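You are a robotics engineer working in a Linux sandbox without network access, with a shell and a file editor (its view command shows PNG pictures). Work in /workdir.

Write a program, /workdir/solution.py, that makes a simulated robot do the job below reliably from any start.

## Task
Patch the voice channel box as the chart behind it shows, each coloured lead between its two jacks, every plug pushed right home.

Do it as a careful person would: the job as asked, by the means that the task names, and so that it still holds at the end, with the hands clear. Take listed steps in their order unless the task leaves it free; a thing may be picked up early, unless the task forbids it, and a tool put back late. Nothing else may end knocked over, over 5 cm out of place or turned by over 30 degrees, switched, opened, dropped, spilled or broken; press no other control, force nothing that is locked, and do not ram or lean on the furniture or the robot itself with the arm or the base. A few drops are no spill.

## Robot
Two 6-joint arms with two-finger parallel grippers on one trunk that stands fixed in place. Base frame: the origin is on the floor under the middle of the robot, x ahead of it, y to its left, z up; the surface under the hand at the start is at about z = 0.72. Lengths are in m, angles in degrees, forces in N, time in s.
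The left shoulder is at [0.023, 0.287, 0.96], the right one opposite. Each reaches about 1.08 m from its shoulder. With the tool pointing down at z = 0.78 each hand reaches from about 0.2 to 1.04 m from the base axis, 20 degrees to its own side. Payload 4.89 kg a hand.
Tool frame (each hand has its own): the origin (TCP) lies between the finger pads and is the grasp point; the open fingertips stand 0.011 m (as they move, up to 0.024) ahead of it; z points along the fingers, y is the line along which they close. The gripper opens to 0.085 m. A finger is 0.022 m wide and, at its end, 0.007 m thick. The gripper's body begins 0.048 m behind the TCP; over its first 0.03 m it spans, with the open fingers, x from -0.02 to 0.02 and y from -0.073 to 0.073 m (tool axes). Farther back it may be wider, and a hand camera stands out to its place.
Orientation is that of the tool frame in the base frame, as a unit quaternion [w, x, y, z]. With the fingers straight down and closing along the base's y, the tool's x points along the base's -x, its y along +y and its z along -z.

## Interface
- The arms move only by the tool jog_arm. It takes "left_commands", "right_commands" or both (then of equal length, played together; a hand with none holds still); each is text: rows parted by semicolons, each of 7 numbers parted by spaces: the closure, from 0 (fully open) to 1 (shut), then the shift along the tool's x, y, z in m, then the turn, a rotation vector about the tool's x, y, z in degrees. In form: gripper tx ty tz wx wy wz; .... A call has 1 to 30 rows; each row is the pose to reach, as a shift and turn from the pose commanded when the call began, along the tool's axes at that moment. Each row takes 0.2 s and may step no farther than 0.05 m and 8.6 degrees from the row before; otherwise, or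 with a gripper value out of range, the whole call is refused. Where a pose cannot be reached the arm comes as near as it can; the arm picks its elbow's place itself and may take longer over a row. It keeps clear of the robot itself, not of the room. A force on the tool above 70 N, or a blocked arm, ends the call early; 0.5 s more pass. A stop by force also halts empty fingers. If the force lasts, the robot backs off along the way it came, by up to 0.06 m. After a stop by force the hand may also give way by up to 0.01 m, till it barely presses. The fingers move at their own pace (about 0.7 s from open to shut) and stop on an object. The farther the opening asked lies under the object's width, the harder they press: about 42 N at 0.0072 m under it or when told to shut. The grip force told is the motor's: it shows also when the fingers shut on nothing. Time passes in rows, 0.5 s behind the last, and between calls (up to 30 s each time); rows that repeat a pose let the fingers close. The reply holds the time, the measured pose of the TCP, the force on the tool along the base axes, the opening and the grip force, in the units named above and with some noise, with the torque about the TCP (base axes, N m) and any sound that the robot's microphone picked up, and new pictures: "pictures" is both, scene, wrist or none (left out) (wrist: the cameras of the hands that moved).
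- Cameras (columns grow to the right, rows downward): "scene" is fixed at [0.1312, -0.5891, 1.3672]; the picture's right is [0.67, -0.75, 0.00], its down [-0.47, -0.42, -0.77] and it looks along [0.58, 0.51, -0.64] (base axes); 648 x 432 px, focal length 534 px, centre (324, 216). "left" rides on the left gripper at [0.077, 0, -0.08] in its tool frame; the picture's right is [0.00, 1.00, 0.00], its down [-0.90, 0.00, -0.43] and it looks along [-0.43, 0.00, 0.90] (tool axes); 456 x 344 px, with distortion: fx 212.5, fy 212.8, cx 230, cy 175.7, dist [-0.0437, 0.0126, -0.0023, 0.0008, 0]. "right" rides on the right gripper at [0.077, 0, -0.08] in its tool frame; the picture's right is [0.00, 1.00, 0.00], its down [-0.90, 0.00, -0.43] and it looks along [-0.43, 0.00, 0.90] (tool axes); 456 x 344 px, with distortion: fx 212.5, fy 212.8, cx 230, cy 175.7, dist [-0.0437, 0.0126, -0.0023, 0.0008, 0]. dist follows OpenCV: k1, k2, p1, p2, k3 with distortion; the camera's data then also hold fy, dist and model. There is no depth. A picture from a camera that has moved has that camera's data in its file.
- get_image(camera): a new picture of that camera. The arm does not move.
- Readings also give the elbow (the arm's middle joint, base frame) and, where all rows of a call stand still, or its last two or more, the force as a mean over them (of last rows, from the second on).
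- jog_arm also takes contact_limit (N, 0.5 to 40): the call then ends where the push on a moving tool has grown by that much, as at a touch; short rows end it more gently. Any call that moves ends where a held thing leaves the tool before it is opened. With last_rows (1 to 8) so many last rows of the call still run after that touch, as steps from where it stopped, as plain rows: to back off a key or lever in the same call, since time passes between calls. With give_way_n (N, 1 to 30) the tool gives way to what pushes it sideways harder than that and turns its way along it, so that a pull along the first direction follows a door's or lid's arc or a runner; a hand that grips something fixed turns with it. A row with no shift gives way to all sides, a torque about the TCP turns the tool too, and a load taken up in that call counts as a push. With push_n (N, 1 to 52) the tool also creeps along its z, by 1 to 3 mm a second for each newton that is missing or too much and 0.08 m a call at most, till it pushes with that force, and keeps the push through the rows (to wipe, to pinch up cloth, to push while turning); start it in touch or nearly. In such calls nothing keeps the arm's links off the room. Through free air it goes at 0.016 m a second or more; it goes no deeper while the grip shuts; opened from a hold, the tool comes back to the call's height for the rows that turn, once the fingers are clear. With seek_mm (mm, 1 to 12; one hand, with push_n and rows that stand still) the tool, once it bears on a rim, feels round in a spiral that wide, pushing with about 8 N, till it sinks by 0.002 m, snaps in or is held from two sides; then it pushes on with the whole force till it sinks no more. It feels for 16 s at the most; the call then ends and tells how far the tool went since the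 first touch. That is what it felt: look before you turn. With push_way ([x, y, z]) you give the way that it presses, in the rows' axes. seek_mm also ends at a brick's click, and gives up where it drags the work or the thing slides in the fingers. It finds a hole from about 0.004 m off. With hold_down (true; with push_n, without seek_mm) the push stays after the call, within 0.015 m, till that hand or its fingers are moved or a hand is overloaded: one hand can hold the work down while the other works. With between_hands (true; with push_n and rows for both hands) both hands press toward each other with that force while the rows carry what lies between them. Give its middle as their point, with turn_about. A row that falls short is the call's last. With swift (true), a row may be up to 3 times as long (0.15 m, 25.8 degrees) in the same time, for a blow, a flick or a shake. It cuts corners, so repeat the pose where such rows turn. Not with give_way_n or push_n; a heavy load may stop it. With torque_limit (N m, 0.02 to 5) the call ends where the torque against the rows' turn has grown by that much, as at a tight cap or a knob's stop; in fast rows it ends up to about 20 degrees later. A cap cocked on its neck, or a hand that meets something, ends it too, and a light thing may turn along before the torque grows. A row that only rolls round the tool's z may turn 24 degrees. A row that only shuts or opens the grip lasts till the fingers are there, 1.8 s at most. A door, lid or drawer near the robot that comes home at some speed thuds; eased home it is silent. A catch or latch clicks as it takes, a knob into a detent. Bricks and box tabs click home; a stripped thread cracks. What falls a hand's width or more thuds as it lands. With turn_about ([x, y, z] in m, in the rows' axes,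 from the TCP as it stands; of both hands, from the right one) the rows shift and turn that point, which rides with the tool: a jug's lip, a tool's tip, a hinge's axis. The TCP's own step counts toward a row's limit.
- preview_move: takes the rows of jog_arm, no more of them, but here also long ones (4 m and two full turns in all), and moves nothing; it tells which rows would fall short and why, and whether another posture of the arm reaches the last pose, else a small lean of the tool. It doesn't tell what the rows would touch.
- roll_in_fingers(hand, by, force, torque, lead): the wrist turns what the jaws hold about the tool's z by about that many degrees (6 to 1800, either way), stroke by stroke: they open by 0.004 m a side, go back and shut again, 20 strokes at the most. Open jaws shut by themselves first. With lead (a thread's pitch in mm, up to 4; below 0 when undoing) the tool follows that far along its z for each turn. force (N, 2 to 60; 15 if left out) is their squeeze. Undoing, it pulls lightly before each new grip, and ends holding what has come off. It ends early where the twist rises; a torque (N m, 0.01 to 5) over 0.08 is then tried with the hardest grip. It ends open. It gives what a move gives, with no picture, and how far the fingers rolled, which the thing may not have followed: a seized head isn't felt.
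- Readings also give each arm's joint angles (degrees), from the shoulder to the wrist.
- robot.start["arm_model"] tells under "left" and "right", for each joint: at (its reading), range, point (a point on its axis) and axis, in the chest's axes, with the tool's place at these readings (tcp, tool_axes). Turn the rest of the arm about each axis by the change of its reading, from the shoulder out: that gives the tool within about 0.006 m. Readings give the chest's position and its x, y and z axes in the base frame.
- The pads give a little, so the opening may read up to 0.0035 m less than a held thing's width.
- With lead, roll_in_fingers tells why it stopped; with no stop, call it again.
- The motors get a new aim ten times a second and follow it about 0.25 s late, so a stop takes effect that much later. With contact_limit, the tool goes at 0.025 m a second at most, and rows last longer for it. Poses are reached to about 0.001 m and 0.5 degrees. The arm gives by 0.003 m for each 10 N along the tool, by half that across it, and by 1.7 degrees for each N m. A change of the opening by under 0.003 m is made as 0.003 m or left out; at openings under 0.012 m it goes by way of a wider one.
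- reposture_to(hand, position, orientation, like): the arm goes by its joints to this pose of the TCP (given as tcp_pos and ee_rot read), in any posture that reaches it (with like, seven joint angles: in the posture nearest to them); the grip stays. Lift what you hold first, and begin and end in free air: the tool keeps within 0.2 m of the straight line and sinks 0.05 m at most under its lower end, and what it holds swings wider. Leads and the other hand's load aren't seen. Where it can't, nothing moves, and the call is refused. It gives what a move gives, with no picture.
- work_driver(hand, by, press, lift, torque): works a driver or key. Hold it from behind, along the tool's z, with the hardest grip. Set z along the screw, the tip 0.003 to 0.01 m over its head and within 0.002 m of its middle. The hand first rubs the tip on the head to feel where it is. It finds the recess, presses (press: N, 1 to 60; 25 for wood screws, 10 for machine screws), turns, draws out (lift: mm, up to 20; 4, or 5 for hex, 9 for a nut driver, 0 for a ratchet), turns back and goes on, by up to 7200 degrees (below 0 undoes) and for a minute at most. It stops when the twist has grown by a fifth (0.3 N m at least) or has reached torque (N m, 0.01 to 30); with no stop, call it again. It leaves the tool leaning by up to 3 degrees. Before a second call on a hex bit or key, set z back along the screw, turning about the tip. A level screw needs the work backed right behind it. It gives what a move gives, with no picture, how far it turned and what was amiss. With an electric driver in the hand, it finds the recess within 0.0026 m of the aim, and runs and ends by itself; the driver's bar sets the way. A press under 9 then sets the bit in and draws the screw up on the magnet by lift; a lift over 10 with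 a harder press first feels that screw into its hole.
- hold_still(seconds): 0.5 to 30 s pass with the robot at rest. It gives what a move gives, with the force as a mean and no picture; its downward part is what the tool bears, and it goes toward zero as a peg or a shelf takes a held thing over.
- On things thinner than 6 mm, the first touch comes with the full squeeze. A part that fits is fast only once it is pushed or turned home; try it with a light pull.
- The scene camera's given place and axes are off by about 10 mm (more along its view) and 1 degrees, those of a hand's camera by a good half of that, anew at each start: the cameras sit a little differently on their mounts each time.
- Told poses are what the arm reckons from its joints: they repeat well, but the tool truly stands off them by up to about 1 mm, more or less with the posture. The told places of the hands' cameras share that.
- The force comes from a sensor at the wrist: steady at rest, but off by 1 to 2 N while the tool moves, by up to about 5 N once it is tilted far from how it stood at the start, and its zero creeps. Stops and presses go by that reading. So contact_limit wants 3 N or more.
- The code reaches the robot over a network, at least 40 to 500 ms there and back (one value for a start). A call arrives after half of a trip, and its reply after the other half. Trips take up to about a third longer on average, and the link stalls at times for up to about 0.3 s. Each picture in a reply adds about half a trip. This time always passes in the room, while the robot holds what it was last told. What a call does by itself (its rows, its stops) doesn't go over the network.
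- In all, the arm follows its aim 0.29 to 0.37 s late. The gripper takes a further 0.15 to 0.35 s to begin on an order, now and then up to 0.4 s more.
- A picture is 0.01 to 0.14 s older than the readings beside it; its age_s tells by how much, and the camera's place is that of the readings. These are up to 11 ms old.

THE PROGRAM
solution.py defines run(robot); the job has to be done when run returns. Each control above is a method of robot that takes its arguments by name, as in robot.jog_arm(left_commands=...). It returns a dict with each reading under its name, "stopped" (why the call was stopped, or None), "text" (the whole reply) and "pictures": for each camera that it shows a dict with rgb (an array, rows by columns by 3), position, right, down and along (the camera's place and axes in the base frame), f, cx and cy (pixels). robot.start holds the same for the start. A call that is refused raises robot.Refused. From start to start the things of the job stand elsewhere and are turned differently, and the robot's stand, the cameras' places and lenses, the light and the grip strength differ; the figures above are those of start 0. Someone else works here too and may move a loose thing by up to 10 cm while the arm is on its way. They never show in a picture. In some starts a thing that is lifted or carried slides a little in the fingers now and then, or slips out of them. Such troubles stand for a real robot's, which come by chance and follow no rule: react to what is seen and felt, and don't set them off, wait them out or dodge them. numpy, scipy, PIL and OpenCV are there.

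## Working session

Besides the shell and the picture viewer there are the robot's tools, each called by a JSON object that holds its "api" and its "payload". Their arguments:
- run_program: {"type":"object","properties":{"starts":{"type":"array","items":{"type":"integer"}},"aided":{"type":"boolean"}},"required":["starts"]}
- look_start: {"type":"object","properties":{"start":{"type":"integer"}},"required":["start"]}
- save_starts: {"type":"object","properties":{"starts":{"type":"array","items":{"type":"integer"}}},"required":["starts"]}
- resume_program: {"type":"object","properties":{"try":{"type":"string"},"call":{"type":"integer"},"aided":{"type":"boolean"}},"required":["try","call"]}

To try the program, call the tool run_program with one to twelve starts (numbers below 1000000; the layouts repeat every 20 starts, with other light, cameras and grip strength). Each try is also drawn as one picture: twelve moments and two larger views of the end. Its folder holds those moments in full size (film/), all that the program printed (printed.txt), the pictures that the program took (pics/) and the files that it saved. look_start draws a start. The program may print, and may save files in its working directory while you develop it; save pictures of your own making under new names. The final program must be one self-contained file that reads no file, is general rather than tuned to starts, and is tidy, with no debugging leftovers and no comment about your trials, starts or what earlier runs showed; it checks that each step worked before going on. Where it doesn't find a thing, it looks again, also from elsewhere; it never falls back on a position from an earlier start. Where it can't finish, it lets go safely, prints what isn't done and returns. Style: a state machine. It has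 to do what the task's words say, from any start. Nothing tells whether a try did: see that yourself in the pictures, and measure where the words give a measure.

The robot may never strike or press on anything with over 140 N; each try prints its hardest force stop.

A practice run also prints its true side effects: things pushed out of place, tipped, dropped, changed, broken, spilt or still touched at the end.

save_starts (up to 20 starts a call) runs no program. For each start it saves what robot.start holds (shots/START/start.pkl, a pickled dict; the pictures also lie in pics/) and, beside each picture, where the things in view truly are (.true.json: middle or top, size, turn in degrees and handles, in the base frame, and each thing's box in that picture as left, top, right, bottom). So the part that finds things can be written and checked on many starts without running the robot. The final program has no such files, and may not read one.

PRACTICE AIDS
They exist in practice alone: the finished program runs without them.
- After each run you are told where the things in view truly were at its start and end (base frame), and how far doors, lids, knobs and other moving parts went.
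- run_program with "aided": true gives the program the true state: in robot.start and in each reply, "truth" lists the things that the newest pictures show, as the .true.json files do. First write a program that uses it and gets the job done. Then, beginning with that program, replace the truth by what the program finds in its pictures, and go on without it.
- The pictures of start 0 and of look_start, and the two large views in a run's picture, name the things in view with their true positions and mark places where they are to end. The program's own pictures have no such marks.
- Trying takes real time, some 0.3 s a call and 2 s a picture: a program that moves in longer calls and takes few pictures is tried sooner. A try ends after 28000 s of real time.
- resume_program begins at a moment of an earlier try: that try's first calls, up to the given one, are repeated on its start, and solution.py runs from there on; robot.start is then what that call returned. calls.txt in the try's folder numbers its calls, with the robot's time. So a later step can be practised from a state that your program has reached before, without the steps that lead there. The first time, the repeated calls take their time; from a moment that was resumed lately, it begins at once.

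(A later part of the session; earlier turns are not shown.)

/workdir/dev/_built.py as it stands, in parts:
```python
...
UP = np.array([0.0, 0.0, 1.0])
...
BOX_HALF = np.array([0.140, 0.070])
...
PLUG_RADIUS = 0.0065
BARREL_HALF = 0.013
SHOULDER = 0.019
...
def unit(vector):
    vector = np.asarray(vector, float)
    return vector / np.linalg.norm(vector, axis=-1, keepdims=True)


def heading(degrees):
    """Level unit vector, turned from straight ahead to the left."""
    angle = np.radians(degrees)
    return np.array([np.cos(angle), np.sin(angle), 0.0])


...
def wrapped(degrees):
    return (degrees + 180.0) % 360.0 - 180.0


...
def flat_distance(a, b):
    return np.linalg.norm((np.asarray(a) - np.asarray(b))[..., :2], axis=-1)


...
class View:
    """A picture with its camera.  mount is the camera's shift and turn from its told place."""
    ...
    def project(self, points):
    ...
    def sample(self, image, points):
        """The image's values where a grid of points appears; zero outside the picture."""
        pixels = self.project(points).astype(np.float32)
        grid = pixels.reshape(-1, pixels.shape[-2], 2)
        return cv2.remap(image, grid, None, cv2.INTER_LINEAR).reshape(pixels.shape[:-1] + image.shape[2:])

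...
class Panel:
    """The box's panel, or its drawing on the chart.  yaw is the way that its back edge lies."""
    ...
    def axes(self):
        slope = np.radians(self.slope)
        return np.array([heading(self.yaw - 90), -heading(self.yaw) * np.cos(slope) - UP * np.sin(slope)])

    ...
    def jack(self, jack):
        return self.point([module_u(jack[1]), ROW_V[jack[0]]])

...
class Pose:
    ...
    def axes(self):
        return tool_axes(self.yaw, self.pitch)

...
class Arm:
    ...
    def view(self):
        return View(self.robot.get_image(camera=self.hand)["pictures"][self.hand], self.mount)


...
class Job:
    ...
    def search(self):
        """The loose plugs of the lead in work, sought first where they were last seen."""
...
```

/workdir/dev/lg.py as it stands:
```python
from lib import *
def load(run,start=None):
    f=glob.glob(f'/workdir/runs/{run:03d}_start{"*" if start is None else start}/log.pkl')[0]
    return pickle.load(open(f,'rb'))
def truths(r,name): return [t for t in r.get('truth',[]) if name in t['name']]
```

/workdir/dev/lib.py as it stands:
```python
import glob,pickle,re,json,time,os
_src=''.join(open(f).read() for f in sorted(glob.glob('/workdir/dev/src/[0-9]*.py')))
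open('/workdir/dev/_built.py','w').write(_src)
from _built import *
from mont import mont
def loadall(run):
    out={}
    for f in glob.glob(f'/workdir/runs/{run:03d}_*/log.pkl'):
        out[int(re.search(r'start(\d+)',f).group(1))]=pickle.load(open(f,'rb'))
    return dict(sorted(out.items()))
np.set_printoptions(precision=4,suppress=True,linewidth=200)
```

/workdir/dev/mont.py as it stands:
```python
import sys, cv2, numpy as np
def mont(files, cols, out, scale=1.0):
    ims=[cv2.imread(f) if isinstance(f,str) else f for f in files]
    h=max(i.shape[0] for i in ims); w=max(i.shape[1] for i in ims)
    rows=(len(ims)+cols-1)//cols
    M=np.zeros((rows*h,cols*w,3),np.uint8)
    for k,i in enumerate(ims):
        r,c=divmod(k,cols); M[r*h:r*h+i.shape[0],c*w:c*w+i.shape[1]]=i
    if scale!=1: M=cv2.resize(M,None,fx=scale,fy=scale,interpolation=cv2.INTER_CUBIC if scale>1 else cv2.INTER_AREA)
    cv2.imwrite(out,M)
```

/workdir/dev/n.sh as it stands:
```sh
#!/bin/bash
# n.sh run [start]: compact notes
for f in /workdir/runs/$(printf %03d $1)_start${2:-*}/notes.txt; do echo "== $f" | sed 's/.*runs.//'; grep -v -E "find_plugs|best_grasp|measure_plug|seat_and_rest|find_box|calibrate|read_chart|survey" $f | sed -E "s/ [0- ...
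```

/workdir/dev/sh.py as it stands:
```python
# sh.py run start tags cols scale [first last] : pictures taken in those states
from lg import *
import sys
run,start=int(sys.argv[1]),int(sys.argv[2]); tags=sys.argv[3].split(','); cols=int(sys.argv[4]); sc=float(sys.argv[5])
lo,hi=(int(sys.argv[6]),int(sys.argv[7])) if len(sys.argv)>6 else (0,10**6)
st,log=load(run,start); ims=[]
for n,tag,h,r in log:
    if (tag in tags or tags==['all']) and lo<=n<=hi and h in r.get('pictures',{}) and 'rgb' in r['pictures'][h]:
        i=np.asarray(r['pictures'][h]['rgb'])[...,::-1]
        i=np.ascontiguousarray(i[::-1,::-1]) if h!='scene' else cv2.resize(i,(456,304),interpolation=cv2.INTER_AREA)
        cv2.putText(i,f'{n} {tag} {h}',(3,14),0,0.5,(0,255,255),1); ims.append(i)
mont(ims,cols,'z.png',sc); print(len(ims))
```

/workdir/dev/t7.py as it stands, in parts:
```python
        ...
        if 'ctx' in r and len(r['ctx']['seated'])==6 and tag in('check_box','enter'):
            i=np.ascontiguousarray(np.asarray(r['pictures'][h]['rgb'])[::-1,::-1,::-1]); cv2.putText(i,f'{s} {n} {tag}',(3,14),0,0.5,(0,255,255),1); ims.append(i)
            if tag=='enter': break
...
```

```bash
cd /workdir/dev; cat dp.py; python3 - <<'E'
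from lg import *
import glob
for run in (33,34,35):
  for f in sorted(glob.glob(f'/workdir/runs/{run:03d}_start*/log.pkl')):
    st,log=pickle.load(open(f,'rb'))
    for i,(n,tag,h,r) in enumerate(log):
        if tag=='push' and 'clock' in r and 'ctx' in log[i-1][3]:
            c=log[i-1][3]['ctx']
            tcp=np.array(r[h+'_tcp_pos'])
            T=[t for t in r.get('truth',[]) if t['name']==c['colour']+' jumper plug']
            t=min(T,key=lambda t:np.linalg.norm(t['centre']-tcp))
            print(run,f.split('start')[1][:2],n,c['colour'][0],c['jack'][0][0],c['jack'][1],'F',np.round(r[h+'_force'],0),'stop',bool(r['stopped']),r.get('heard'),'proud',round((t['centre'][2]-0.772)*1e3),'tcp-c',round((tcp[2]-t['centre'][2])*1e3), 'op',r[h+'_opening'])
E
```

```text
# dp.py runs: depth at the end of each push against the truth seen next
from lg import *
import sys
for run in sys.argv[1].split(','):
  for s,(st,log) in loadall(int(run)).items():
    out=[]; c=None
    for k,(n,t,h,r) in enumerate(log):
        if 'ctx' in r: c=r['ctx']
        if t=='push' and 'ctx' not in r and (k+1==len(log) or log[k+1][1]!='push'):
            nxt=next((e[3] for e in log[k+1:] if 'ctx' in e[3]),None)
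            if nxt is None or not nxt['ctx'].get('seat'): continue
            cc=nxt['ctx']; j=Panel(*cc['box']).jack(c['jack'])
            T=truths(nxt,c['colour']+' jumper plug'); z=min(T,key=lambda t:np.linalg.norm(t['centre']-j))['centre'][2] if T else np.nan
            d=cc['seat'][0][2]+PIN-r[h+'_tcp_pos'][2]
            heard=''.join(str(e[3].get('heard','')) for e in log[k-1:k+1])
            out.append(f"{c['colour'][0]}{c['jack'][0][0]}{c['jack'][1]} d{d*1e3:.1f} F{r[h+'_force'][2]:.0f} {'S' if 'snap' in heard else '-'} p{(z-0.772)*1e3:.0f}")
    print(run,s,'; '.join(out))
33 3/ 11 b I 5 F [-0. -2.  4.] stop True None proud 3 tcp-c 27 op 0.0133
33 3/ 17 b I 5 F [-1. -4.  3.] stop True None proud 3 tcp-c 23 op 0.0133
33 3/ 43 b I 5 F [ 0. -3.  2.] stop True snap proud 0 tcp-c 24 op 0.0133
34 5/ 5 y I 4 F [ 0. -1. -3.] stop True None proud 3 tcp-c 24 op 0.0133
34 5/ 11 y I 4 F [-1. -1. -3.] stop True None proud 3 tcp-c 24 op 0.0133
34 5/ 34 y I 4 F [-3.  1. 19.] stop False None proud 2 tcp-c 25 op 0.0133
34 5/ 41 y I 4 F [-0. -2. -3.] stop True None proud 3 tcp-c 25 op 0.0133
34 5/ 64 y I 4 F [ 1. -3. -2.] stop True None proud 3 tcp-c 25 op 0.0133
34 5/ 70 y I 4 F [-1. -2. -2.] stop True None proud 3 tcp-c 24 op 0.0133
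34 5/ 93 y I 4 F [-0. -1. -3.] stop True snap proud 0 tcp-c 24 op 0.0133
35 0/ 105 b O 3 F [1. 0. 2.] stop True snap proud 0 tcp-c 23 op 0.0133
35 0/ 158 b I 5 F [-1. -1.  0.] stop True snap proud 0 tcp-c 25 op 0.0133
35 0/ 207 w O 4 F [-4. -3. 20.] stop False snap proud 0 tcp-c 21 op 0.0133
35 0/ 290 w I 3 F [-4. -1. -1.] stop True None proud 10 tcp-c 25 op 0.0133
35 0/ 295 w I 3 F [-0. -2.  0.] stop True snap proud 0 tcp-c 23 op 0.0133
35 0/ 349 y O 2 F [-0. -1.  0.] stop True snap proud 0 tcp-c 19 op 0.0133
35 0/ 425 y I 4 F [ 1. -2. -1.] stop True None proud 2 tcp-c 23 op 0.0133
35 0/ 430 y I 4 F [ 1. -2.  0.] stop True snap proud 0 tcp-c 27 op 0.0133
35 0/ 478 r O 0 F [-2. -4. 24.] stop False snap proud -1 tcp-c 23 op 0.0133
35 0/ 527 r I 2 F [ 0. -2.  0.] stop True snap proud 0 tcp-c 22 op 0.0145
35 1/ 70 b O 3 F [ 0.  0. 24.] stop False snap proud 0 tcp-c 20 op 0.0133
35 1/ 272 b I 5 F [-1. -0. 16.] stop False snap proud 0 tcp-c 19 op 0.0144
35 1/ 358 w O 4 F [-6. -2. 21.] stop False snap proud 0 tcp-c 22 op 0.0133
35 1/ 444 w I 3 F [-8. -3. 20.] stop False snap proud 0 tcp-c 23 op 0.0133
35 1/ 496 y O 2 F [-5. -4. 21.] stop False snap proud 0 tcp-c 21 op 0.0133
35 1/ 538 y I 4 F [-7.  4. 27.] stop False snap proud -1 tcp-c 23 op 0.0144
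35 1/ 592 r O 0 F [-3.  4.  3.] stop True snap proud -1 tcp-c 22 op 0.0133
35 1/ 644 r I 2 F [-3.  6. 24.] stop False snap proud -1 tcp-c 21 op 0.0133
35 2/ 70 b O 3 F [3. 0. 4.] stop True snap proud 0 tcp-c 25 op 0.0132
35 2/ 111 b I 5 F [-1.  3. 27.] stop False snap proud -1 tcp-c 24 op 0.0144
35 2/ 171 w O 4 F [1. 2. 4.] stop True None proud 2 tcp-c 24 op 0.0132
35 2/ 176 w O 4 F [ 1. -1.  0.] stop True None proud 2 tcp-c 24 op 0.0132
35 2/ 198 w O 4 F [-1.  2. 26.] stop False snap proud -1 tcp-c 26 op 0.0132
35 2/ 280 w I 3 F [ 0. -0.  4.] stop True snap proud 0 tcp-c 24 op 0.0132
35 2/ 375 y O 2 F [-0. -0.  2.] stop True snap proud 0 tcp-c 26 op 0.0132
35 2/ 416 y I 4 F [ 3. -0.  3.] stop True snap proud 0 tcp-c 22 op 0.0132
35 2/ 514 r O 0 F [ 2. -1.  2.] stop True snap proud 0 tcp-c 25 op 0.0136
35 2/ 588 r I 2 F [ 3. -1.  1.] stop True snap proud 0 tcp-c 24 op 0.0132
35 3/ 70 b O 3 F [ 0. -2.  3.] stop True snap proud 0 tcp-c 23 op 0.0133
35 3/ 146 b I 5 F [ 0. -3.  1.] stop True snap proud -1 tcp-c 26 op 0.0133
35 3/ 234 w O 4 F [ 0. -3.  1.] stop True snap proud 0 tcp-c 24 op 0.0133
35 3/ 320 w I 3 F [-1. -3.  2.] stop True snap proud 0 tcp-c 25 op 0.0133
35 3/ 403 y O 2 F [ 1. -3.  0.] stop True snap proud 0 tcp-c 25 op 0.0133
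35 3/ 443 y I 4 F [-0. -2.  1.] stop True snap proud 0 tcp-c 25 op 0.0144
35 3/ 539 r O 0 F [-1.  0.  3.] stop True snap proud 0 tcp-c 26 op 0.0133
35 4/ 104 b O 3 F [-3.  3.  0.] stop True snap proud -1 tcp-c 22 op 0.0133
35 4/ 146 b I 5 F [-2.  2. -2.] stop True snap proud 0 tcp-c 20 op 0.0133
35 4/ 192 w O 4 F [1. 1. 2.] stop True None proud 4 tcp-c 20 op 0.0133
35 4/ 197 w O 4 F [ 0.  2. -0.] stop True None proud 3 tcp-c 23 op 0.0133
35 4/ 219 w O 4 F [1. 1. 1.] stop True None proud 5 tcp-c 24 op 0.0133
35 4/ 224 w O 4 F [1. 1. 1.] stop True None proud 4 tcp-c 23 op 0.0133
35 4/ 249 w O 4 F [1. 1. 2.] stop True snap proud -1 tcp-c 23 op 0.0133
35 4/ 296 w I 3 F [-6. -1. 23.] stop False snap proud 0 tcp-c 18 op 0.0133
35 4/ 384 y O 2 F [-4. -2.  3.] stop True snap proud 0 tcp-c 24 op 0.0133
35 4/ 427 y I 4 F [-1.  4. 26.] stop False snap proud -1 tcp-c 24 op 0.0136
35 4/ 482 r O 0 F [-2.  5. 25.] stop False snap proud 0 tcp-c 22 op 0.0133
35 4/ 565 r I 2 F [ 1.  1. -1.] stop True snap proud 0 tcp-c 21 op 0.0133
35 5/ 70 b O 3 F [0. 1. 1.] stop True snap proud 0 tcp-c 22 op 0.0133
35 5/ 116 b I 5 F [ 4. -0.  3.] stop True snap proud 0 tcp-c 22 op 0.0133
35 5/ 208 w O 4 F [-2. -1.  4.] stop True snap proud 0 tcp-c 25 op 0.0133
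35 5/ 253 w I 3 F [ 0. -0.  3.] stop True snap proud 0 tcp-c 21 op 0.0136
35 5/ 347 y O 2 F [ 0. -2.  5.] stop True snap proud -1 tcp-c 26 op 0.0133
35 5/ 390 y I 4 F [-3. -0. 22.] stop False snap proud -1 tcp-c 24 op 0.0136
35 5/ 486 r O 0 F [-3.  1. 23.] stop False snap proud -1 tcp-c 25 op 0.0136
35 5/ 569 r I 2 F [-2. -1. 23.] stop False snap proud -1 tcp-c 22 op 0.0143
35 6/ 195 b O 3 F [-6. -4. 21.] stop False snap proud -1 tcp-c 21 op 0.0137
35 6/ 249 b I 5 F [-4. -1. 22.] stop False snap proud -1 tcp-c 22 op 0.0137
35 6/ 332 w O 4 F [-8. -1. 26.] stop False snap proud 0 tcp-c 21 op 0.0133
35 6/ 393 w I 3 F [-5.  1. 14.] stop False snap proud 0 tcp-c 18 op 0.0133
35 6/ 443 y O 2 F [-5. -2.  3.] stop True snap proud 0 tcp-c 23 op 0.0133
35 6/ 483 y I 4 F [-2. -0. 24.] stop False snap proud -1 tcp-c 21 op 0.0133
35 6/ 573 r O 0 F [-6.  5. 26.] stop False snap proud 0 tcp-c 24 op 0.0133
35 6/ 654 r I 2 F [ 0. -1. 23.] stop False snap proud -1 tcp-c 19 op 0.0137
35 7/ 70 b O 3 F [ 2. -1.  0.] stop True snap proud -1 tcp-c 24 op 0.0133
35 7/ 152 b I 5 F [ 3.  1. -1.] stop True snap proud 0 tcp-c 24 op 0.0133
35 7/ 200 w O 4 F [-5.  5. 27.] stop False snap proud 0 tcp-c 23 op 0.0133
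35 7/ 258 w I 3 F [-6. -1. 24.] stop False snap proud 0 tcp-c 23 op 0.0133
35 7/ 343 y O 2 F [ 0. -1.  2.] stop True snap proud 0 tcp-c 24 op 0.0133
35 7/ 385 y I 4 F [ 2.  0. -0.] stop True snap proud 0 tcp-c 25 op 0.0136
35 7/ 451 r O 0 F [ 0. -2. 27.] stop False snap proud -1 tcp-c 23 op 0.0133
35 7/ 499 r I 2 F [ 2. -1.  3.] stop True snap proud -1 tcp-c 23 op 0.0133
```

```bash
cd /workdir/dev; for s in 1 4 6; do ./n.sh 35 $s | grep -B3 -A3 put_down; done; grep -E "^\[(7|8|9|10)[0-9] " ../runs/035_start1/notes.txt | cut -c1-200; python3 sh.py 35 1 all 4 0.7 78 145
```

```text
[79] locate blue I5 
[102] carry blue I5 
[103] ! carry right [0.6182, -0.0272, 0.889] F [4.2, -1.5, -0.1] o137 lim 8 r16 contact
[104] put_down blue I5 
[105] let_go blue I5 
[109] locate blue I5 
[119] tight route locate -0.008
[33] locate blue O3 
[54] carry blue O3 
[56] ! carry right [0.5486, -0.1266, 0.9502] F [2.6, -1.0, -1.1] o lim 12 thud r16 the held thing left the tool
[57] put_down blue O3 
[57] let_go blue O3 
[61] measure_box blue O3 
[66] locate blue O3 
[33] locate blue O3 
[54] carry blue O3 
[58] ! carry right [0.5597, -0.193, 1.1402] F [-2.9, 0.3, -2.6] o lim 12 thud r21 the held thing left the tool
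[59] put_down blue O3 
[59] let_go blue O3 
[63] locate blue O3 
[134] stage blue O3 
[70 169s]   ! push right [0.7151, -0.0238, 0.7924] F [0.2, 0.2, 23.5] open 0.0133 lim 27 snap 
[72 170s] release blue ('OUT', 3) true 0.5 -0.2 8.2 tilt 1 pitch 56
[79 195s]     find_box check_box 0.3
[79 195s] locate blue ('IN', 5) 
[83 200s]     find_plugs blue (0.599,-0.009,0.735 b133 e-19 s0.94) (0.732,-0.009,0.782 b178 e-87 s0.82) (0.744,-0.013,0.762 b160 e-3 s0.73) (0.657,-0.046,0.747 b-111 e-65 s0.72) (0.700,0.005,0.817 b15
[89 215s]     find_plugs blue (0.598,-0.008,0.736 b134 e-16 s0.95) (0.671,-0.003,0.762 b-169 e-2 s0.80)
[89 215s]     best_grasp (0.598,-0.008,0.736 b134 e-16 s0.95) -> right (0.598,-0.008,0.736 b134 e-16 s0.95) pitch -29 yaw -46 direct True merit 1.37
[96 226s]     measure_plug 3 (0.599,-0.008,0.736 b134 e-12 s0.95) err along 0.7 side 0.6 up -2.2 rise -3
[102 243s] carry blue ('IN', 5) 
[103 247s]   ! carry right [0.6182, -0.0272, 0.889] F [4.2, -1.5, -0.1] open 0.0137 lim 8  stopped in row 16 (right hand): contact
[104 247s] put_down blue ('IN', 5) 
[105 253s] let_go blue ('IN', 5) 
[109 263s]     find_box check_box 0.6
[109 263s] locate blue ('IN', 5) 
20
```

View /workdir/dev/z.png

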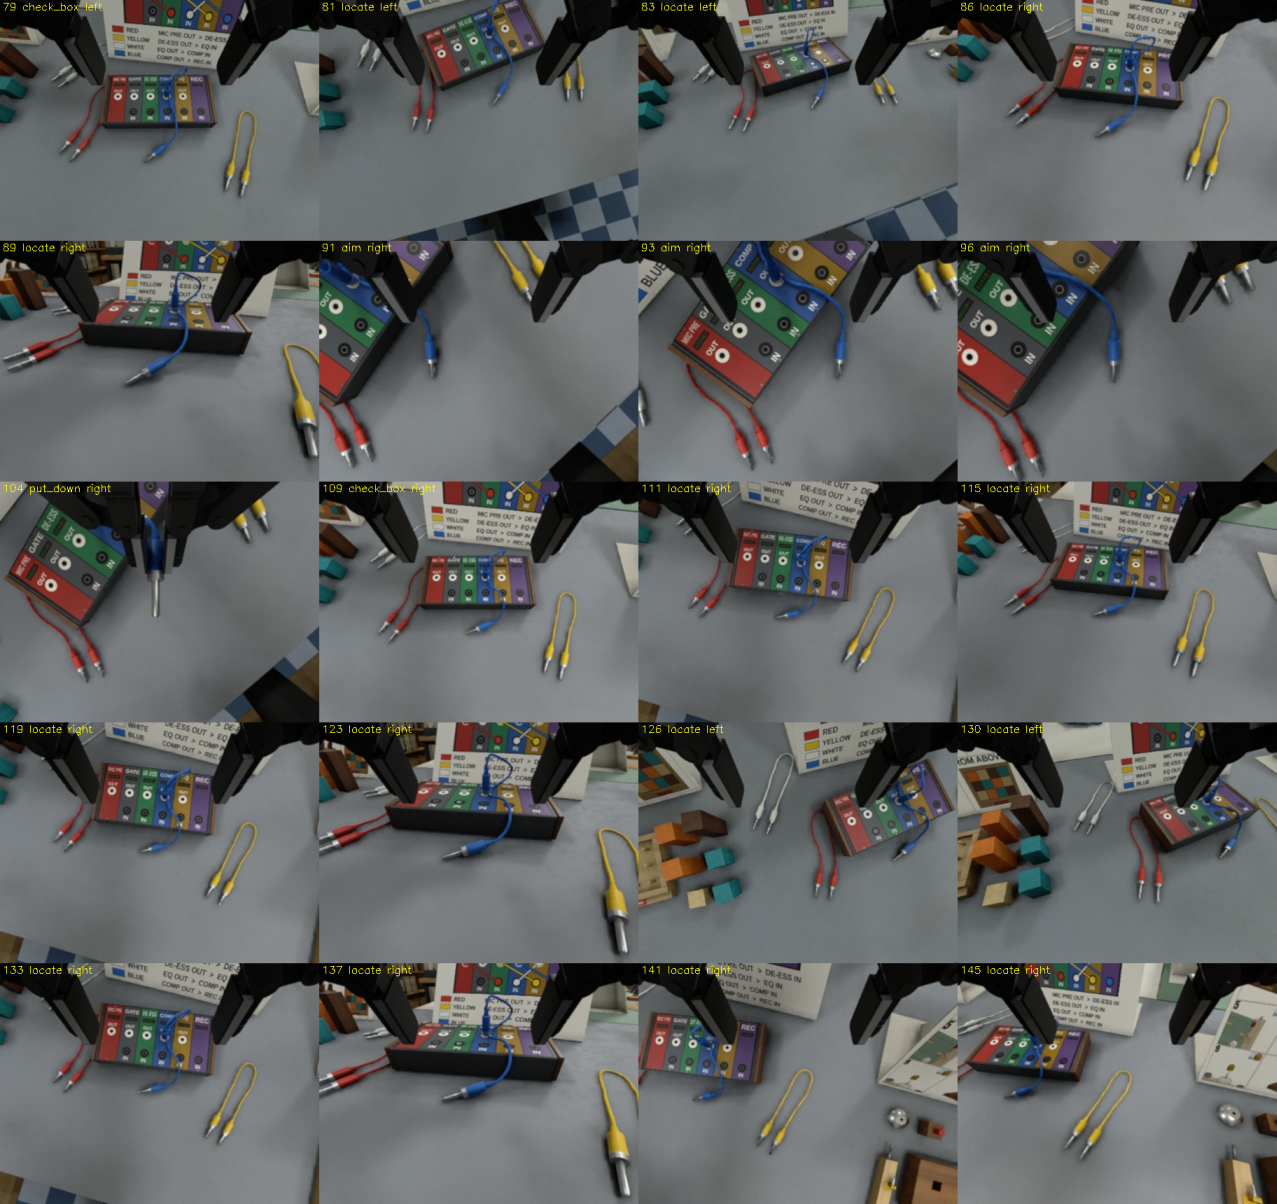

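```bash
cd /workdir/dev; grep -E "^\[(1[0-9][0-9]|2[0-3][0-9]) " ../runs/035_start1/notes.txt | grep -v tight | cut -c1-190; python3 - <<'E'
import re,glob,numpy as np
from lg import *
for s in range(8):
    L=open(f'/workdir/runs/035_start{s}/notes.txt').read().split('\n')
    st,log=load(35,s); box=[e[3]['ctx']['box'] for e in log if 'ctx' in e[3]][-1]; B=Panel(*box)
    rest=None
    for l in L:
        m=re.search(r"carry (\w+) \('OUT', (\d)\)",l)
        if m: col,c=m.group(1),int(m.group(2))
        m=re.search(r'seat_and_rest turn (\S+) rest \(([-\d.]+),([-\d.]+),\S+ b(\S+).*rel (\S+)',l)
        if m: rest=m
        m=re.search(r'best_grasp.*-> (\w+) \(([-\d.]+),([-\d.]+),(\S+) b(\S+) e(\S+).*pitch (\S+).*direct (\w+) merit (\S+)',l)
        if m and rest:
            p=np.array([float(m.group(2)),float(m.group(3)),0.72]); uv=B.axes()@(p-B.middle)
            d=np.linalg.norm(np.maximum(np.abs(uv)-BOX_HALF,0))
            print(s,col,'turn',rest.group(1),'planned b',round(wrapped(float(rest.group(4))-B.yaw-180)),'-> from jack',round(flat_distance(p,B.jack(('OUT',c))),3),'from box',round(d,3),'b',round(wrapped(float(m.group(5))-B.yaw-180)),'e',m.group(6),m.group(8),m.group(9)); rest=None
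E
```

```text
[102 243s] carry blue ('IN', 5) 
[103 247s]   ! carry right [0.6182, -0.0272, 0.889] F [4.2, -1.5, -0.1] open 0.0137 lim 8  stopped in row 16 (right hand): contact
[104 247s] put_down blue ('IN', 5) 
[105 253s] let_go blue ('IN', 5) 
[109 263s]     find_box check_box 0.6
[109 263s] locate blue ('IN', 5) 
[115 271s]     find_plugs blue (0.614,-0.022,0.734 b119 e-13 s0.93) (0.671,-0.028,0.762 b-176 e14 s0.80) (0.670,-0.003,0.762 b-167 e8 s0.80) (0.706,0.001,0.782 b-164 e44 s0.60)
[123 284s]     find_plugs blue 
[130 299s]     find_plugs blue (0.615,-0.022,0.734 b119 e-15 s0.93) (0.879,0.153,0.739 b-77 e-16 s0.90) (0.728,-0.008,0.786 b128 e-90 s0.83) (0.675,-0.033,0.761 b-144 e-28 s0.75) (0.671,-0.0
[137 316s]     find_plugs blue 
[145 330s]     find_plugs blue (0.614,-0.023,0.734 b123 e-4 s0.92) (0.669,-0.001,0.762 b-163 e5 s0.82) (0.729,-0.006,0.785 b-76 e-87 s0.75) (0.671,-0.026,0.763 b-164 e14 s0.74) (0.760,0.021,
[153 344s]     find_plugs blue 
[158 358s]     find_plugs blue (0.614,-0.022,0.733 b118 e-16 s0.92) (0.672,-0.029,0.762 b-179 e6 s0.85) (0.668,-0.067,0.745 b0 e68 s0.84) (0.668,-0.004,0.763 b-172 e11 s0.82) (0.731,-0.008,0
[165 376s]     find_plugs blue 
[169 383s]     find_plugs blue 
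[173 387s]     find_plugs blue 
[178 399s]     find_plugs blue (0.614,-0.021,0.735 b118 e-11 s0.95) (0.878,0.156,0.740 b73 e-20 s0.91) (0.920,-0.055,0.832 b169 e-57 s0.85) (0.668,-0.004,0.766 b-174 e27 s0.83) (0.674,-0.028
[185 420s]     find_plugs blue 
[190 434s]     find_plugs blue (0.668,-0.004,0.763 b-173 e27 s0.82)
[190 434s]     best_grasp  -> None
[193 446s]     find_box check_box 0.3
[193 446s] locate blue ('IN', 5) 
[199 455s]     find_plugs blue (0.614,-0.022,0.733 b120 e-12 s0.92) (0.670,-0.003,0.764 b-168 e-0 s0.80) (0.670,-0.029,0.770 b-169 e25 s0.74) (0.789,-0.017,0.772 b-125 e55 s0.61)
[207 469s]     find_plugs blue 
[213 479s]     find_plugs blue (0.614,-0.022,0.734 b120 e-6 s0.91) (0.669,-0.003,0.765 b-165 e11 s0.81)
[213 479s]     best_grasp (0.614,-0.022,0.734 b120 e-6 s0.91) -> right (0.614,-0.022,0.734 b120 e-6 s0.91) pitch 0 yaw -60 direct False merit 0.30
[224 499s]     measure_plug 3 (0.615,-0.022,0.733 b119 e-14 s0.95) err along 0.1 side 0.1 up 0.2 rise 2
[230 515s] stage blue ('IN', 5) 
[234 534s] let_go blue ('IN', 5) 
[239 544s]     find_box check_box 0.5
[239 544s] locate blue ('IN', 5) 
0 blue turn -40 planned b 30 -> from jack 0.158 from box 0.079 b 33 e -13 True 1.66
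0 white turn -35 planned b 30 -> from jack 0.163 from box 0.078 b 32 e 0 False 0.82
0 yellow turn -10 planned b 30 -> from jack 0.181 from box 0.089 b 17 e 0 False 0.82
0 red turn 25 planned b -48 -> from jack 0.172 from box 0.101 b -38 e 0 True 1.37
1 blue turn 40 planned b -30 -> from jack 0.131 from box 0.057 b -54 e -16 True 1.37
1 white turn -25 planned b 18 -> from jack 0.157 from box 0.082 b 9 e 0 False 0.79
1 yellow turn -45 planned b 24 -> from jack 0.166 from box 0.087 b 25 e -16 True 1.67
1 red turn 5 planned b -66 -> from jack 0.145 from box 0.102 b -49 e 0 True 1.45
2 blue turn 40 planned b -30 -> from jack 0.166 from box 0.079 b -31 e -15 True 1.74
2 white turn -15 planned b 66 -> from jack 0.143 from box 0.055 b 35 e 0 False 0.59
2 yellow turn -45 planned b 24 -> from jack 0.157 from box 0.084 b -11 e -15 True 1.23
2 red turn 25 planned b -48 -> from jack 0.193 from box 0.125 b 4 e 0 False 0.79
3 blue turn 40 planned b -30 -> from jack 0.141 from box 0.047 b -81 e 0 False 0.20
3 white turn -15 planned b 66 -> from jack 0.144 from box 0.057 b 39 e 2 False 0.66
3 yellow turn -45 planned b 24 -> from jack 0.159 from box 0.085 b 29 e -15 True 1.75
3 red turn 5 planned b -66 -> from jack 0.12 from box 0.073 b -45 e 0 False 0.79
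4 blue turn 40 planned b -17 -> from jack 0.153 from box 0.081 b -25 e 0 True 1.20
4 blue turn 45 planned b -24 -> from jack 0.129 from box 0.057 b -50 e -10 True 0.98
4 white turn -15 planned b 54 -> from jack 0.16 from box 0.055 b 54 e -14 True 1.06
4 yellow turn -45 planned b 24 -> from jack 0.155 from box 0.081 b 43 e -16 True 1.78
4 red turn 15 planned b -54 -> from jack 0.117 from box 0.056 b -34 e 0 False 0.65
5 blue turn 40 planned b -30 -> from jack 0.137 from box 0.064 b 3 e 0 True 1.04
5 white turn -15 planned b 66 -> from jack 0.166 from box 0.077 b 46 e 0 True 1.02
5 yellow turn -45 planned b 24 -> from jack 0.157 from box 0.083 b 33 e -20 True 1.76
5 red turn 15 planned b -54 -> from jack 0.118 from box 0.048 b -42 e 0 False 0.69
6 blue turn -5 planned b 66 -> from jack 0.102 from box 0.0 b 16 e 19 False 0.59
6 blue turn -40 planned b 30 -> from jack 0.13 from box 0.055 b -63 e -27 True 1.70
6 white turn -15 planned b 66 -> from jack 0.166 from box 0.062 b 83 e -7 True 1.21
6 yellow turn -45 planned b 24 -> from jack 0.164 from box 0.08 b 20 e -20 True 1.47
6 red turn 25 planned b -48 -> from jack 0.132 from box 0.064 b -30 e 0 False 0.77
7 blue turn -5 planned b 66 -> from jack 0.183 from box 0.052 b 29 e 0 False 0.51
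7 white turn -15 planned b 66 -> from jack 0.156 from box 0.055 b 99 e -8 True 1.13
7 yellow turn -45 planned b 24 -> from jack 0.16 from box 0.084 b 38 e -18 True 1.76
7 red turn 15 planned b -54 -> from jack 0.154 from box 0.087 b -51 e 0 True 1.15
```

```bash
cd /workdir/dev; python3 - <<'E'
from lg import *
st,log=load(35,1); ims=[]
for n,tag,h,r in log:
    if n in (66,69,72,89,93,123):
        v=View(r['pictures'][h],r['ctx']['arms'][h][3]); j=Panel(*r['ctx']['box']).jack(('OUT',3))
        c=v.project(j+UP*0.012); w=50 if n>80 else 70
        i=np.asarray(r['pictures'][h]['rgb'])[...,::-1]
        i=cv2.getRectSubPix(np.ascontiguousarray(i),(2*w,2*w),(float(c[0]),float(c[1])))[::-1,::-1]
        i=cv2.resize(i,(420,420),interpolation=cv2.INTER_CUBIC); cv2.putText(i,f'{n} {tag}',(3,14),0,0.5,(0,255,255),1); ims.append(i)
mont(ims,3,'z.png',1)
E
```

```text
(no output)
```

View /workdir/dev/z.png

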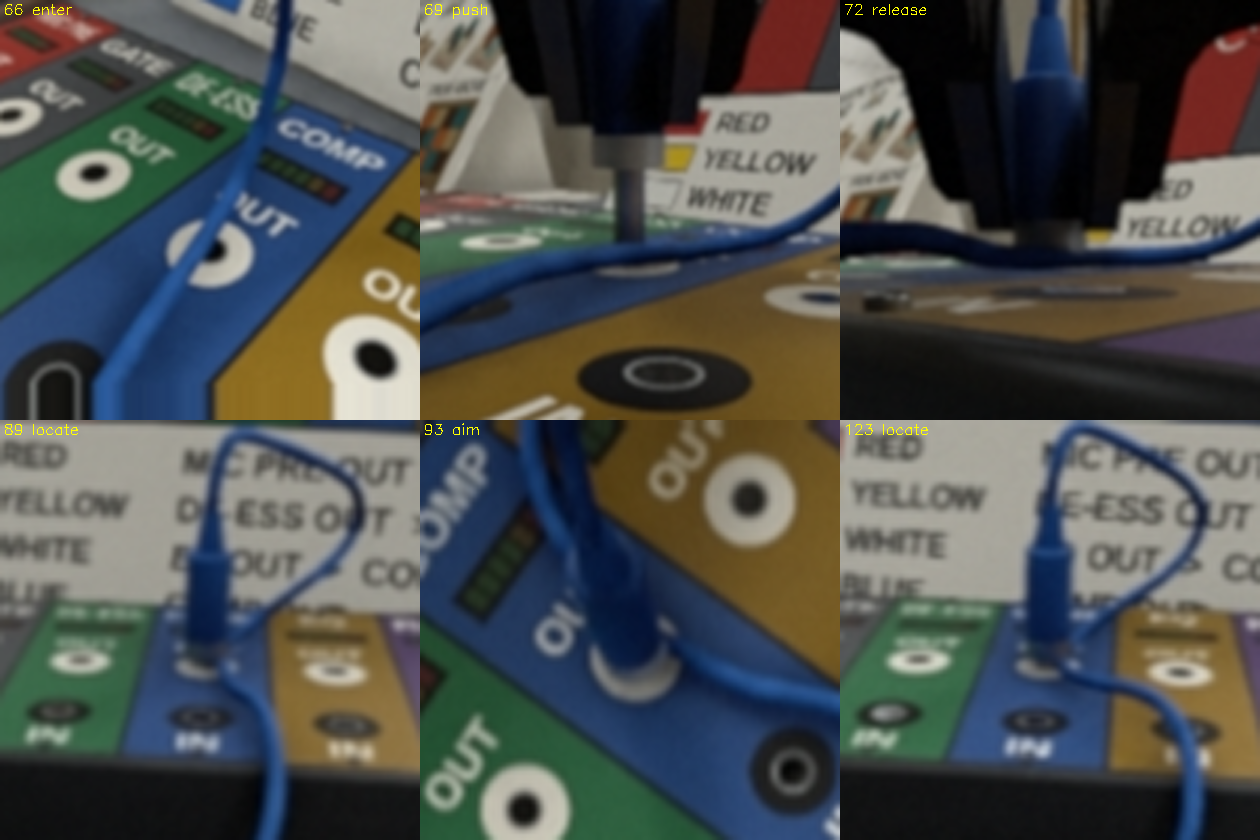

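```bash
cd /workdir/dev; cat src/40_plugs.py; cat jk.py; python3 - <<'E'
from lg import *
ims=[]
for s in (0,1,2,4,6,7):
  st,log=load(35,s)
  for n,tag,h,r in log:
    if tag=='release' and 'ctx' in r:
        c=r['ctx']; v=View(r['pictures'][h],c['arms'][h][3]); j=Panel(*c['box']).jack(c['jack'])
        s_=heading(c['arms'][h][1]+90)
        z,y=np.mgrid[0.055:-0.012:-0.0003,0.022:-0.022:-0.0003]
        i=v.sample(v.rgb,j+UP*z[...,None]+s_*y[...,None])[...,::-1].clip(0,255).astype(np.uint8).copy()
        i=(255*(i/255.)**0.7).astype(np.uint8)
        for zz in (0,0.006,0.032): 
            row=int((0.055-zz)/0.0003); i[row,:15]=(0,255,0); i[row,-15:]=(0,255,0)
        cv2.putText(i,f'{s} {n}',(3,14),0,0.45,(0,255,255),1); ims.append(i)
mont(ims,8,'z.png',1)
E
```

```text
# ---------------------------------------------------------------- plugs

@dataclass
class Plug:
    """A plug: the middle of its barrel and the way that its pin points."""
    colour: str
    middle: np.ndarray
    way: np.ndarray
    score: float = 0.0

    def point(self, along):
        return self.middle + np.multiply.outer(along, self.way)

    def rise(self):
        return float(np.degrees(np.arcsin(self.way[2])))


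class Outline:
    """How much of its lead's colour a plug shows at points along and across it."""

    def __init__(self, white, step):
        along, across = np.mgrid[-0.027:0.058 if white else 0.027:step, -0.0105:0.0106:step]
        cone = np.interp(along, [TAIL, -BARREL_HALF], [0.0023, 0.0044])
        radius = np.select([along < -BARREL_HALF, along < SHOULDER, along < TIP], [cone, PLUG_RADIUS, 0.0032], 0.0)

        def soft(inside):
            return 0.5 + 0.5 * np.tanh(inside / 0.001)

        def part(start, end, width):
            return soft(along - start) * soft(end - along) * soft(width - np.abs(across))

        body = part(-1.0, -BARREL_HALF, cone) + part(-BARREL_HALF, BARREL_HALF, PLUG_RADIUS)
        weight = np.ones_like(body)
        if white:
            collar, pin = part(BARREL_HALF, SHOULDER, PLUG_RADIUS), part(SHOULDER, TIP, 0.0028)
            body = body + 0.65 * collar + 0.45 * pin
            weight = np.where(along > SHOULDER + 0.006, 0.3, 1.0) * (1 - 0.7 * (collar + pin))
        self.along, self.across = along.ravel(), across.ravel()
        self.toward = np.sqrt(np.maximum(radius ** 2 - across ** 2, 0.0)).ravel()
        self.weight = weight.ravel() / weight.sum()
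        centred = body.ravel() - self.weight @ body.ravel()
        self.signal = self.weight * centred / np.sqrt(self.weight @ centred ** 2)

    def match(self, view, colour, middles, ways):
        """Correlation of the picture with plugs at these poses; a pale one counts for less."""
        across = unit(np.cross(ways, view.place - middles))
        toward = np.cross(across, ways)
        points = middles[:, None] + np.einsum("kp,kni->npi", [self.along, self.across, self.toward],
                                              [ways, across, toward])
        seen = view.sample(view.likeness(colour), points)
        seen = seen - (seen @ self.weight)[:, None]
        return seen @ self.signal / np.sqrt(seen ** 2 @ self.weight + 0.003)


OUTLINES = {(white, fine): Outline(white, 0.001 if fine else 0.0021)
            for white in (False, True) for fine in (False, True)}


def direction(yaw, pitch):
    return np.stack([np.cos(yaw) * np.cos(pitch), np.sin(yaw) * np.cos(pitch), np.sin(pitch) + 0 * yaw], -1)


def fit_plug(views, plug, free):
    """Draws a plug onto the pictures; its height and slope change only if they are free."""
    outline = OUTLINES[plug.colour == "white", True]
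    start = np.r_[plug.middle[:2], np.arctan2(plug.way[1], plug.way[0]), plug.middle[2], np.arcsin(plug.way[2])]
    count = 5 if free else 3
    steps = np.array([0.002, 0.002, 0.1, 0.002, 0.1])

    def pose(change):
        x, y, yaw, z, pitch = start + np.r_[change, np.zeros(5 - count)] * steps
        return np.array([[x, y, z]]), direction(yaw, pitch)[None]

    def scores(change):
        return [outline.match(view, plug.colour, *pose(change))[0] for view in views]

    fit = minimize(lambda change: -np.mean(scores(change)), np.zeros(count), method="Nelder-Mead",
                   options={"initial_simplex": np.r_[np.zeros((1, count)), np.eye(count)],
                            "xatol": 0.03, "fatol": 3e-4, "maxfev": 400})
    middle, way = pose(fit.x)
    return Plug(plug.colour, middle[0], way[0], float(-fit.fun))


def measure_plug(views, plug):
    """A plug as pictures from both its sides show it; one that is all but level lies flat on the table."""
    free = fit_plug(views, fit_plug(views, plug, True), True)
    if free.middle[2] > TABLE_Z + PLUG_RADIUS + 0.0012 or abs(free.rise()) > 5:
        return free
    flat = Plug(plug.colour, np.r_[free.middle[:2], TABLE_Z + PLUG_RADIUS], heading(bearing(free.way)))
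    return fit_plug(views, flat, False)


def barrel_spots(views, colour, middle, half, heights):
    """Places where all the pictures show a patch of the colour about as wide as a barrel."""
    step = 0.002
    grid = np.pad(uv_grid(*half, step), ((0, 0), (0, 0), (0, 1))) + [middle[0], middle[1], 0.0]
    small, large, larger = (cv2.getStructuringElement(cv2.MORPH_ELLIPSE, (n, n)) for n in (4, 11, 13))

    def narrow(view, height):
        seen = view.sample(view.likeness(colour), grid + UP * height)
        return cv2.erode(seen, small) - cv2.dilate(cv2.erode(seen, large), larger)

    strength = np.array([cv2.GaussianBlur(np.min([narrow(view, height) for view in views], 0), (0, 0), 1.5)
                         for height in heights])
    level, best = strength.argmax(0), strength.max(0)
    peaks = np.argwhere((best == ndimage.maximum_filter(best, 9)) & (best > 0.25))
    peaks = sorted(map(tuple, peaks), key=lambda at: -best[at])[:14]
    return [grid[at] + UP * heights[level[at]] for at in peaks]


def plug_at(views, colour, spot):
    """The plug that best explains a patch of colour, lying level if the pictures allow that."""
    outline = OUTLINES[colour == "white", False]
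    yaws = np.radians(np.arange(0, 360, 15.0))

    def first_guess(centre, pitches):
        ways = np.concatenate([direction(yaws, np.radians(pitch)) for pitch in pitches])
        shifts = np.repeat([-0.007, 0.0, 0.007], len(ways))
        ways = np.tile(ways, (3, 1))
        middles = centre + ways * shifts[:, None]
        scores = np.mean([outline.match(view, colour, middles, ways) for view in views], 0)
        best = np.argmax(scores)
        return Plug(colour, middles[best], ways[best], scores[best])

    guess = first_guess(spot, (0, -25, -50, -75, 25, 50))
    if guess.score < 0.4:
        return guess
    free = fit_plug(views, guess, True)
    if free.middle[2] < TABLE_Z + 0.02:
        ray = np.mean([unit(free.middle - view.place) for view in views], 0)
        on_table = free.middle + ray * (TABLE_Z + PLUG_RADIUS - free.middle[2]) / ray[2]
        level = fit_plug(views, first_guess(on_table, (0,)), False)
        if level.score > free.score - 0.025:
            return level
    return free


def find_plugs(views, colour, middle, half, least):
    """The plugs of one colour in a region that two or more pictures show, the clearest first."""
    heights = TABLE_Z + PLUG_RADIUS + np.arange(0.0, 0.085, 0.0077)
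    plugs = [plug_at(views, colour, spot) for spot in barrel_spots(views, colour, middle, half, heights)]
    kept = []
    for plug in sorted(plugs, key=lambda plug: -plug.score):
        if plug.score > least and all(np.linalg.norm(plug.middle - other.middle) > 0.011 for other in kept):
            kept.append(plug)
    return kept


# jk.py runs tag cols [starts]: crops round the jack in work
from lg import *
import sys
ims=[]; tags=sys.argv[2].split(',')
for run in sys.argv[1].split(','):
  for s,(st,log) in loadall(int(run)).items():
    if len(sys.argv)>4 and str(s) not in sys.argv[4].split(','): continue
    for n,t,h,r in log:
        if t in tags and 'ctx' in r and len(r['ctx']['seated'])>=1 and r['ctx']['colour']!='red':
            c=r['ctx']; v=View(r['pictures'][h],c['arms'][h][3]); box=Panel(*c['box']); j=box.jack(c['jack'])
            S=2; im=cv2.resize(np.clip(v.rgb*110/v.table_colour().mean(),0,255).astype(np.uint8)[...,::-1],None,fx=S,fy=S,interpolation=cv2.INTER_CUBIC)
            P=(v.project(j+np.array([heading(a) for a in range(0,360,30)])*0.0096)+0.5)*S
            for p in P: cv2.circle(im,tuple(p.astype(int)),1,(0,255,0),-1)
            x,y=P.mean(0).astype(int); im=np.pad(im,((200,200),(200,200),(0,0)))[y+200-60:y+200+130,x+200-110:x+200+110][::-1,::-1].copy()
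            cv2.putText(im,f"{run}/{s} {n} {c['colour'][0]}{c['jack'][0][0]}{c['jack'][1]}",(3,185),0,0.5,(0,255,255),1); ims.append(im)
mont(ims,int(sys.argv[3]),'z.png',1.0); print(len(ims))
```

View /workdir/dev/z.png

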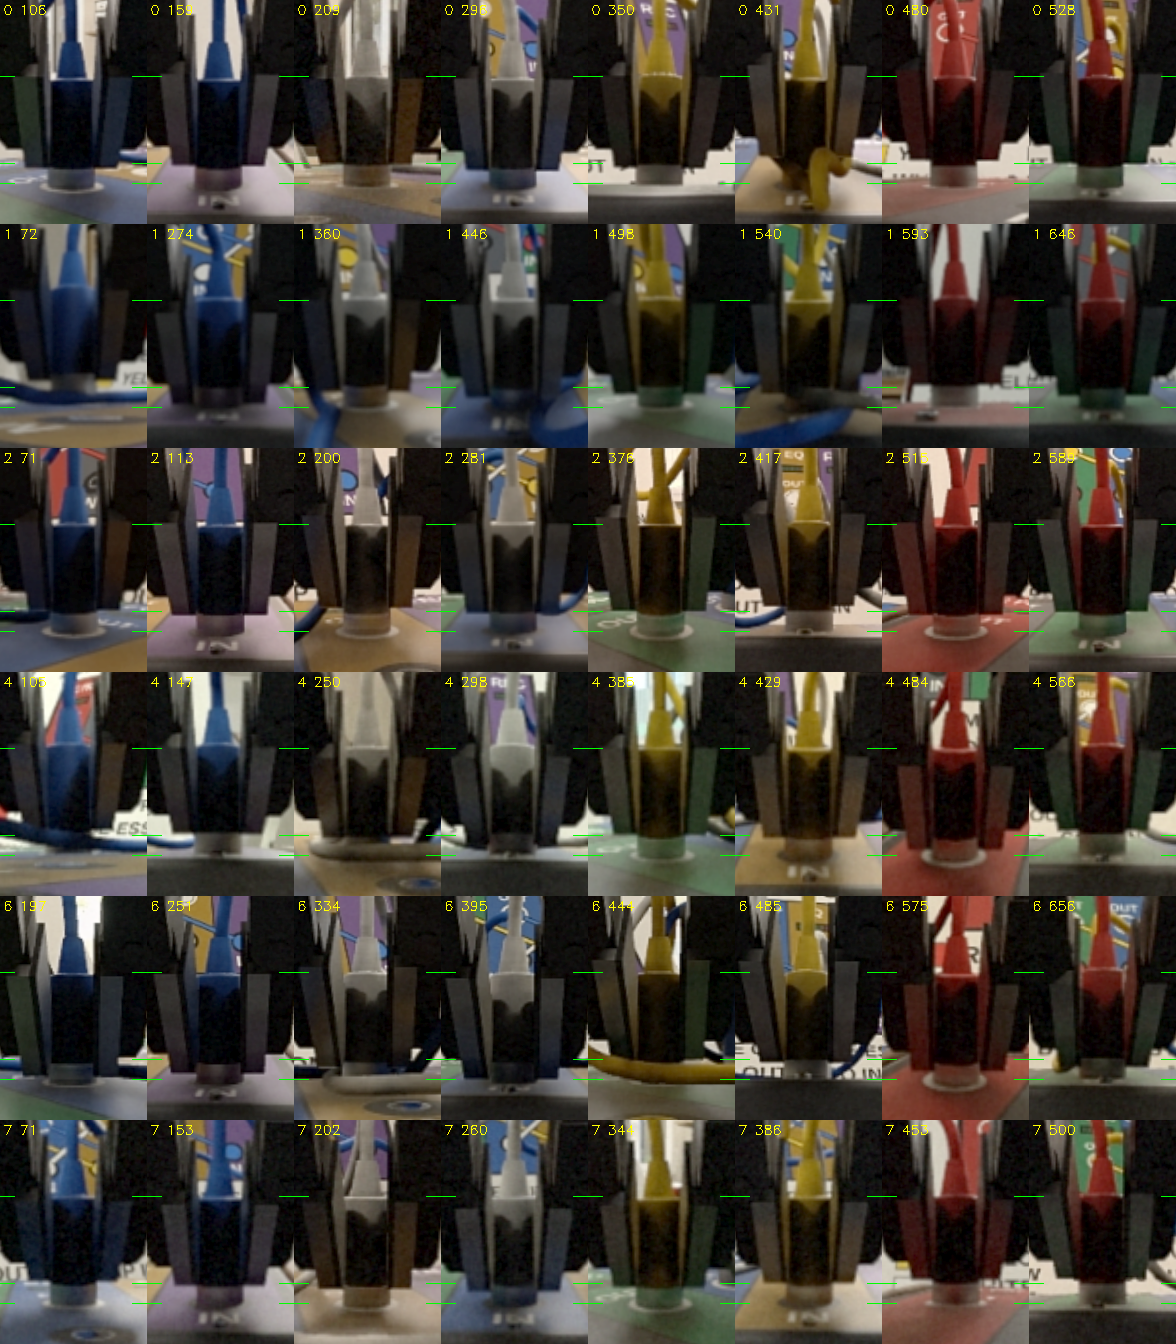

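```bash
cd /workdir/dev; cat lib.py | head -30; cat > ph.py <<'E'
from lg import *
import sys
def profile(view, foot):
    toward = unit((view.place - foot) * [1, 1, 0]); across = np.cross(UP, toward)
    proud, angle = np.mgrid[-0.005:0.0121:0.00025, -1.1:1.11:0.1]
    rim = foot + UP * (SHOULDER + BARREL_HALF + proud[..., None]) + PLUG_RADIUS * (toward * np.cos(angle[..., None]) + across * np.sin(angle[..., None]))
    seen = np.sqrt(view.sample(view.rgb, rim))
    edge = np.linalg.norm(ndimage.gaussian_filter1d(seen, 1.5, axis=0, order=1), axis=-1)
    return proud[:, 0], np.sqrt(edge).mean(1)
if __name__=='__main__':
  for run in sys.argv[1].split(','):
    for s,(st,log) in loadall(int(run)).items():
        out=[]
        for k,(n,tag,h,r) in enumerate(log):
            if 'ctx' in r and (tag in ('release','sweep') or tag=='push' and log[k-1][1]=='grip_standing'):
                c=r['ctx']; v=View(r['pictures'][h],c['arms'][h][3]); j=Panel(*c['box']).jack(c['jack'])
                T=truths(r,c['colour']+' jumper plug'); z=(min(T,key=lambda t:np.linalg.norm(t['centre']-j))['centre'][2]-0.772)*1e3
                p,e=profile(v,j); i=e.argmax(); far=np.abs(p-p[i])>0.0017
                out.append(f"{c['colour'][0]}{z:.0f}:{p[i]*1e3:.1f}({e[i]/e[far].max():.1f})")
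        print(run,s,' '.join(out))
E
python3 ph.py 33,34,35
```

```text
import glob,pickle,re,json,time,os
_src=''.join(open(f).read() for f in sorted(glob.glob('/workdir/dev/src/[0-9]*.py')))
open('/workdir/dev/_built.py','w').write(_src)
from _built import *
from mont import mont
def loadall(run):
    out={}
    for f in glob.glob(f'/workdir/runs/{run:03d}_*/log.pkl'):
        out[int(re.search(r'start(\d+)',f).group(1))]=pickle.load(open(f,'rb'))
    return dict(sorted(out.items()))
np.set_printoptions(precision=4,suppress=True,linewidth=200)
33 3 b3:3.0(1.9) b3:2.8(2.5) b0:-0.7(1.6)
34 5 y3:2.3(1.7) y4:2.5(1.6) y3:2.3(1.6) y3:1.7(1.7) y3:2.5(2.0) y4:2.8(1.7) y0:-1.5(1.6)
35 0 b0:-1.5(2.7) b0:-1.5(2.6) w0:-1.0(2.9) w10:9.5(1.5) w0:-1.5(1.4) y0:-1.3(2.0) y2:1.5(2.6) y0:-1.3(2.3) r0:-1.7(1.5) r0:-1.3(1.8)
35 1 b2:2.5(1.9) b0:-0.5(1.2) w0:0.0(1.4) w0:0.0(1.2) y0:-0.3(1.7) y0:-0.7(1.5) r-1:-0.7(1.9) r0:-1.0(1.8)
35 2 b0:-0.5(1.8) b-1:-1.0(1.4) w4:3.3(1.3) w3:2.5(1.9) w0:-0.5(1.7) w0:-0.5(1.5) y0:-0.3(1.6) y0:-0.7(1.8) r0:-0.7(2.0) r0:-1.0(2.3)
35 3 b0:-0.7(2.0) b0:-0.5(1.8) w0:-0.5(1.5) w0:-0.5(1.3) y0:-0.3(2.1) y0:-0.7(1.8) r0:-0.7(1.7)
35 4 b-1:-0.3(1.6) b0:-0.3(2.0) w4:3.8(1.3) w3:3.3(2.0) w5:5.5(1.6) w5:5.0(1.6) w-1:-0.5(1.4) w0:-0.5(1.5) y0:-0.5(1.5) y-1:-0.5(1.8) r0:-0.3(1.5) r0:-0.3(2.0)
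35 5 b0:-0.3(1.8) b0:-0.3(2.1) w0:0.3(1.5) w0:-0.3(1.3) y-1:-0.3(1.5) y0:-0.7(1.6) r0:-0.5(2.1) r0:-1.0(1.8)
35 6 b0:-1.3(2.6) b0:-1.3(1.9) w0:-1.0(1.5) w0:-1.3(1.4) y0:-1.0(2.1) y0:-1.5(1.3) r0:-0.7(1.7) r0:-0.5(1.5)
35 7 b-1:-1.0(1.7) b0:-1.0(1.7) w0:-0.7(1.4) w0:-0.7(1.1) y0:-1.0(1.5) y0:-0.7(1.7) r0:-1.0(2.1) r-1:-0.7(1.9)
```

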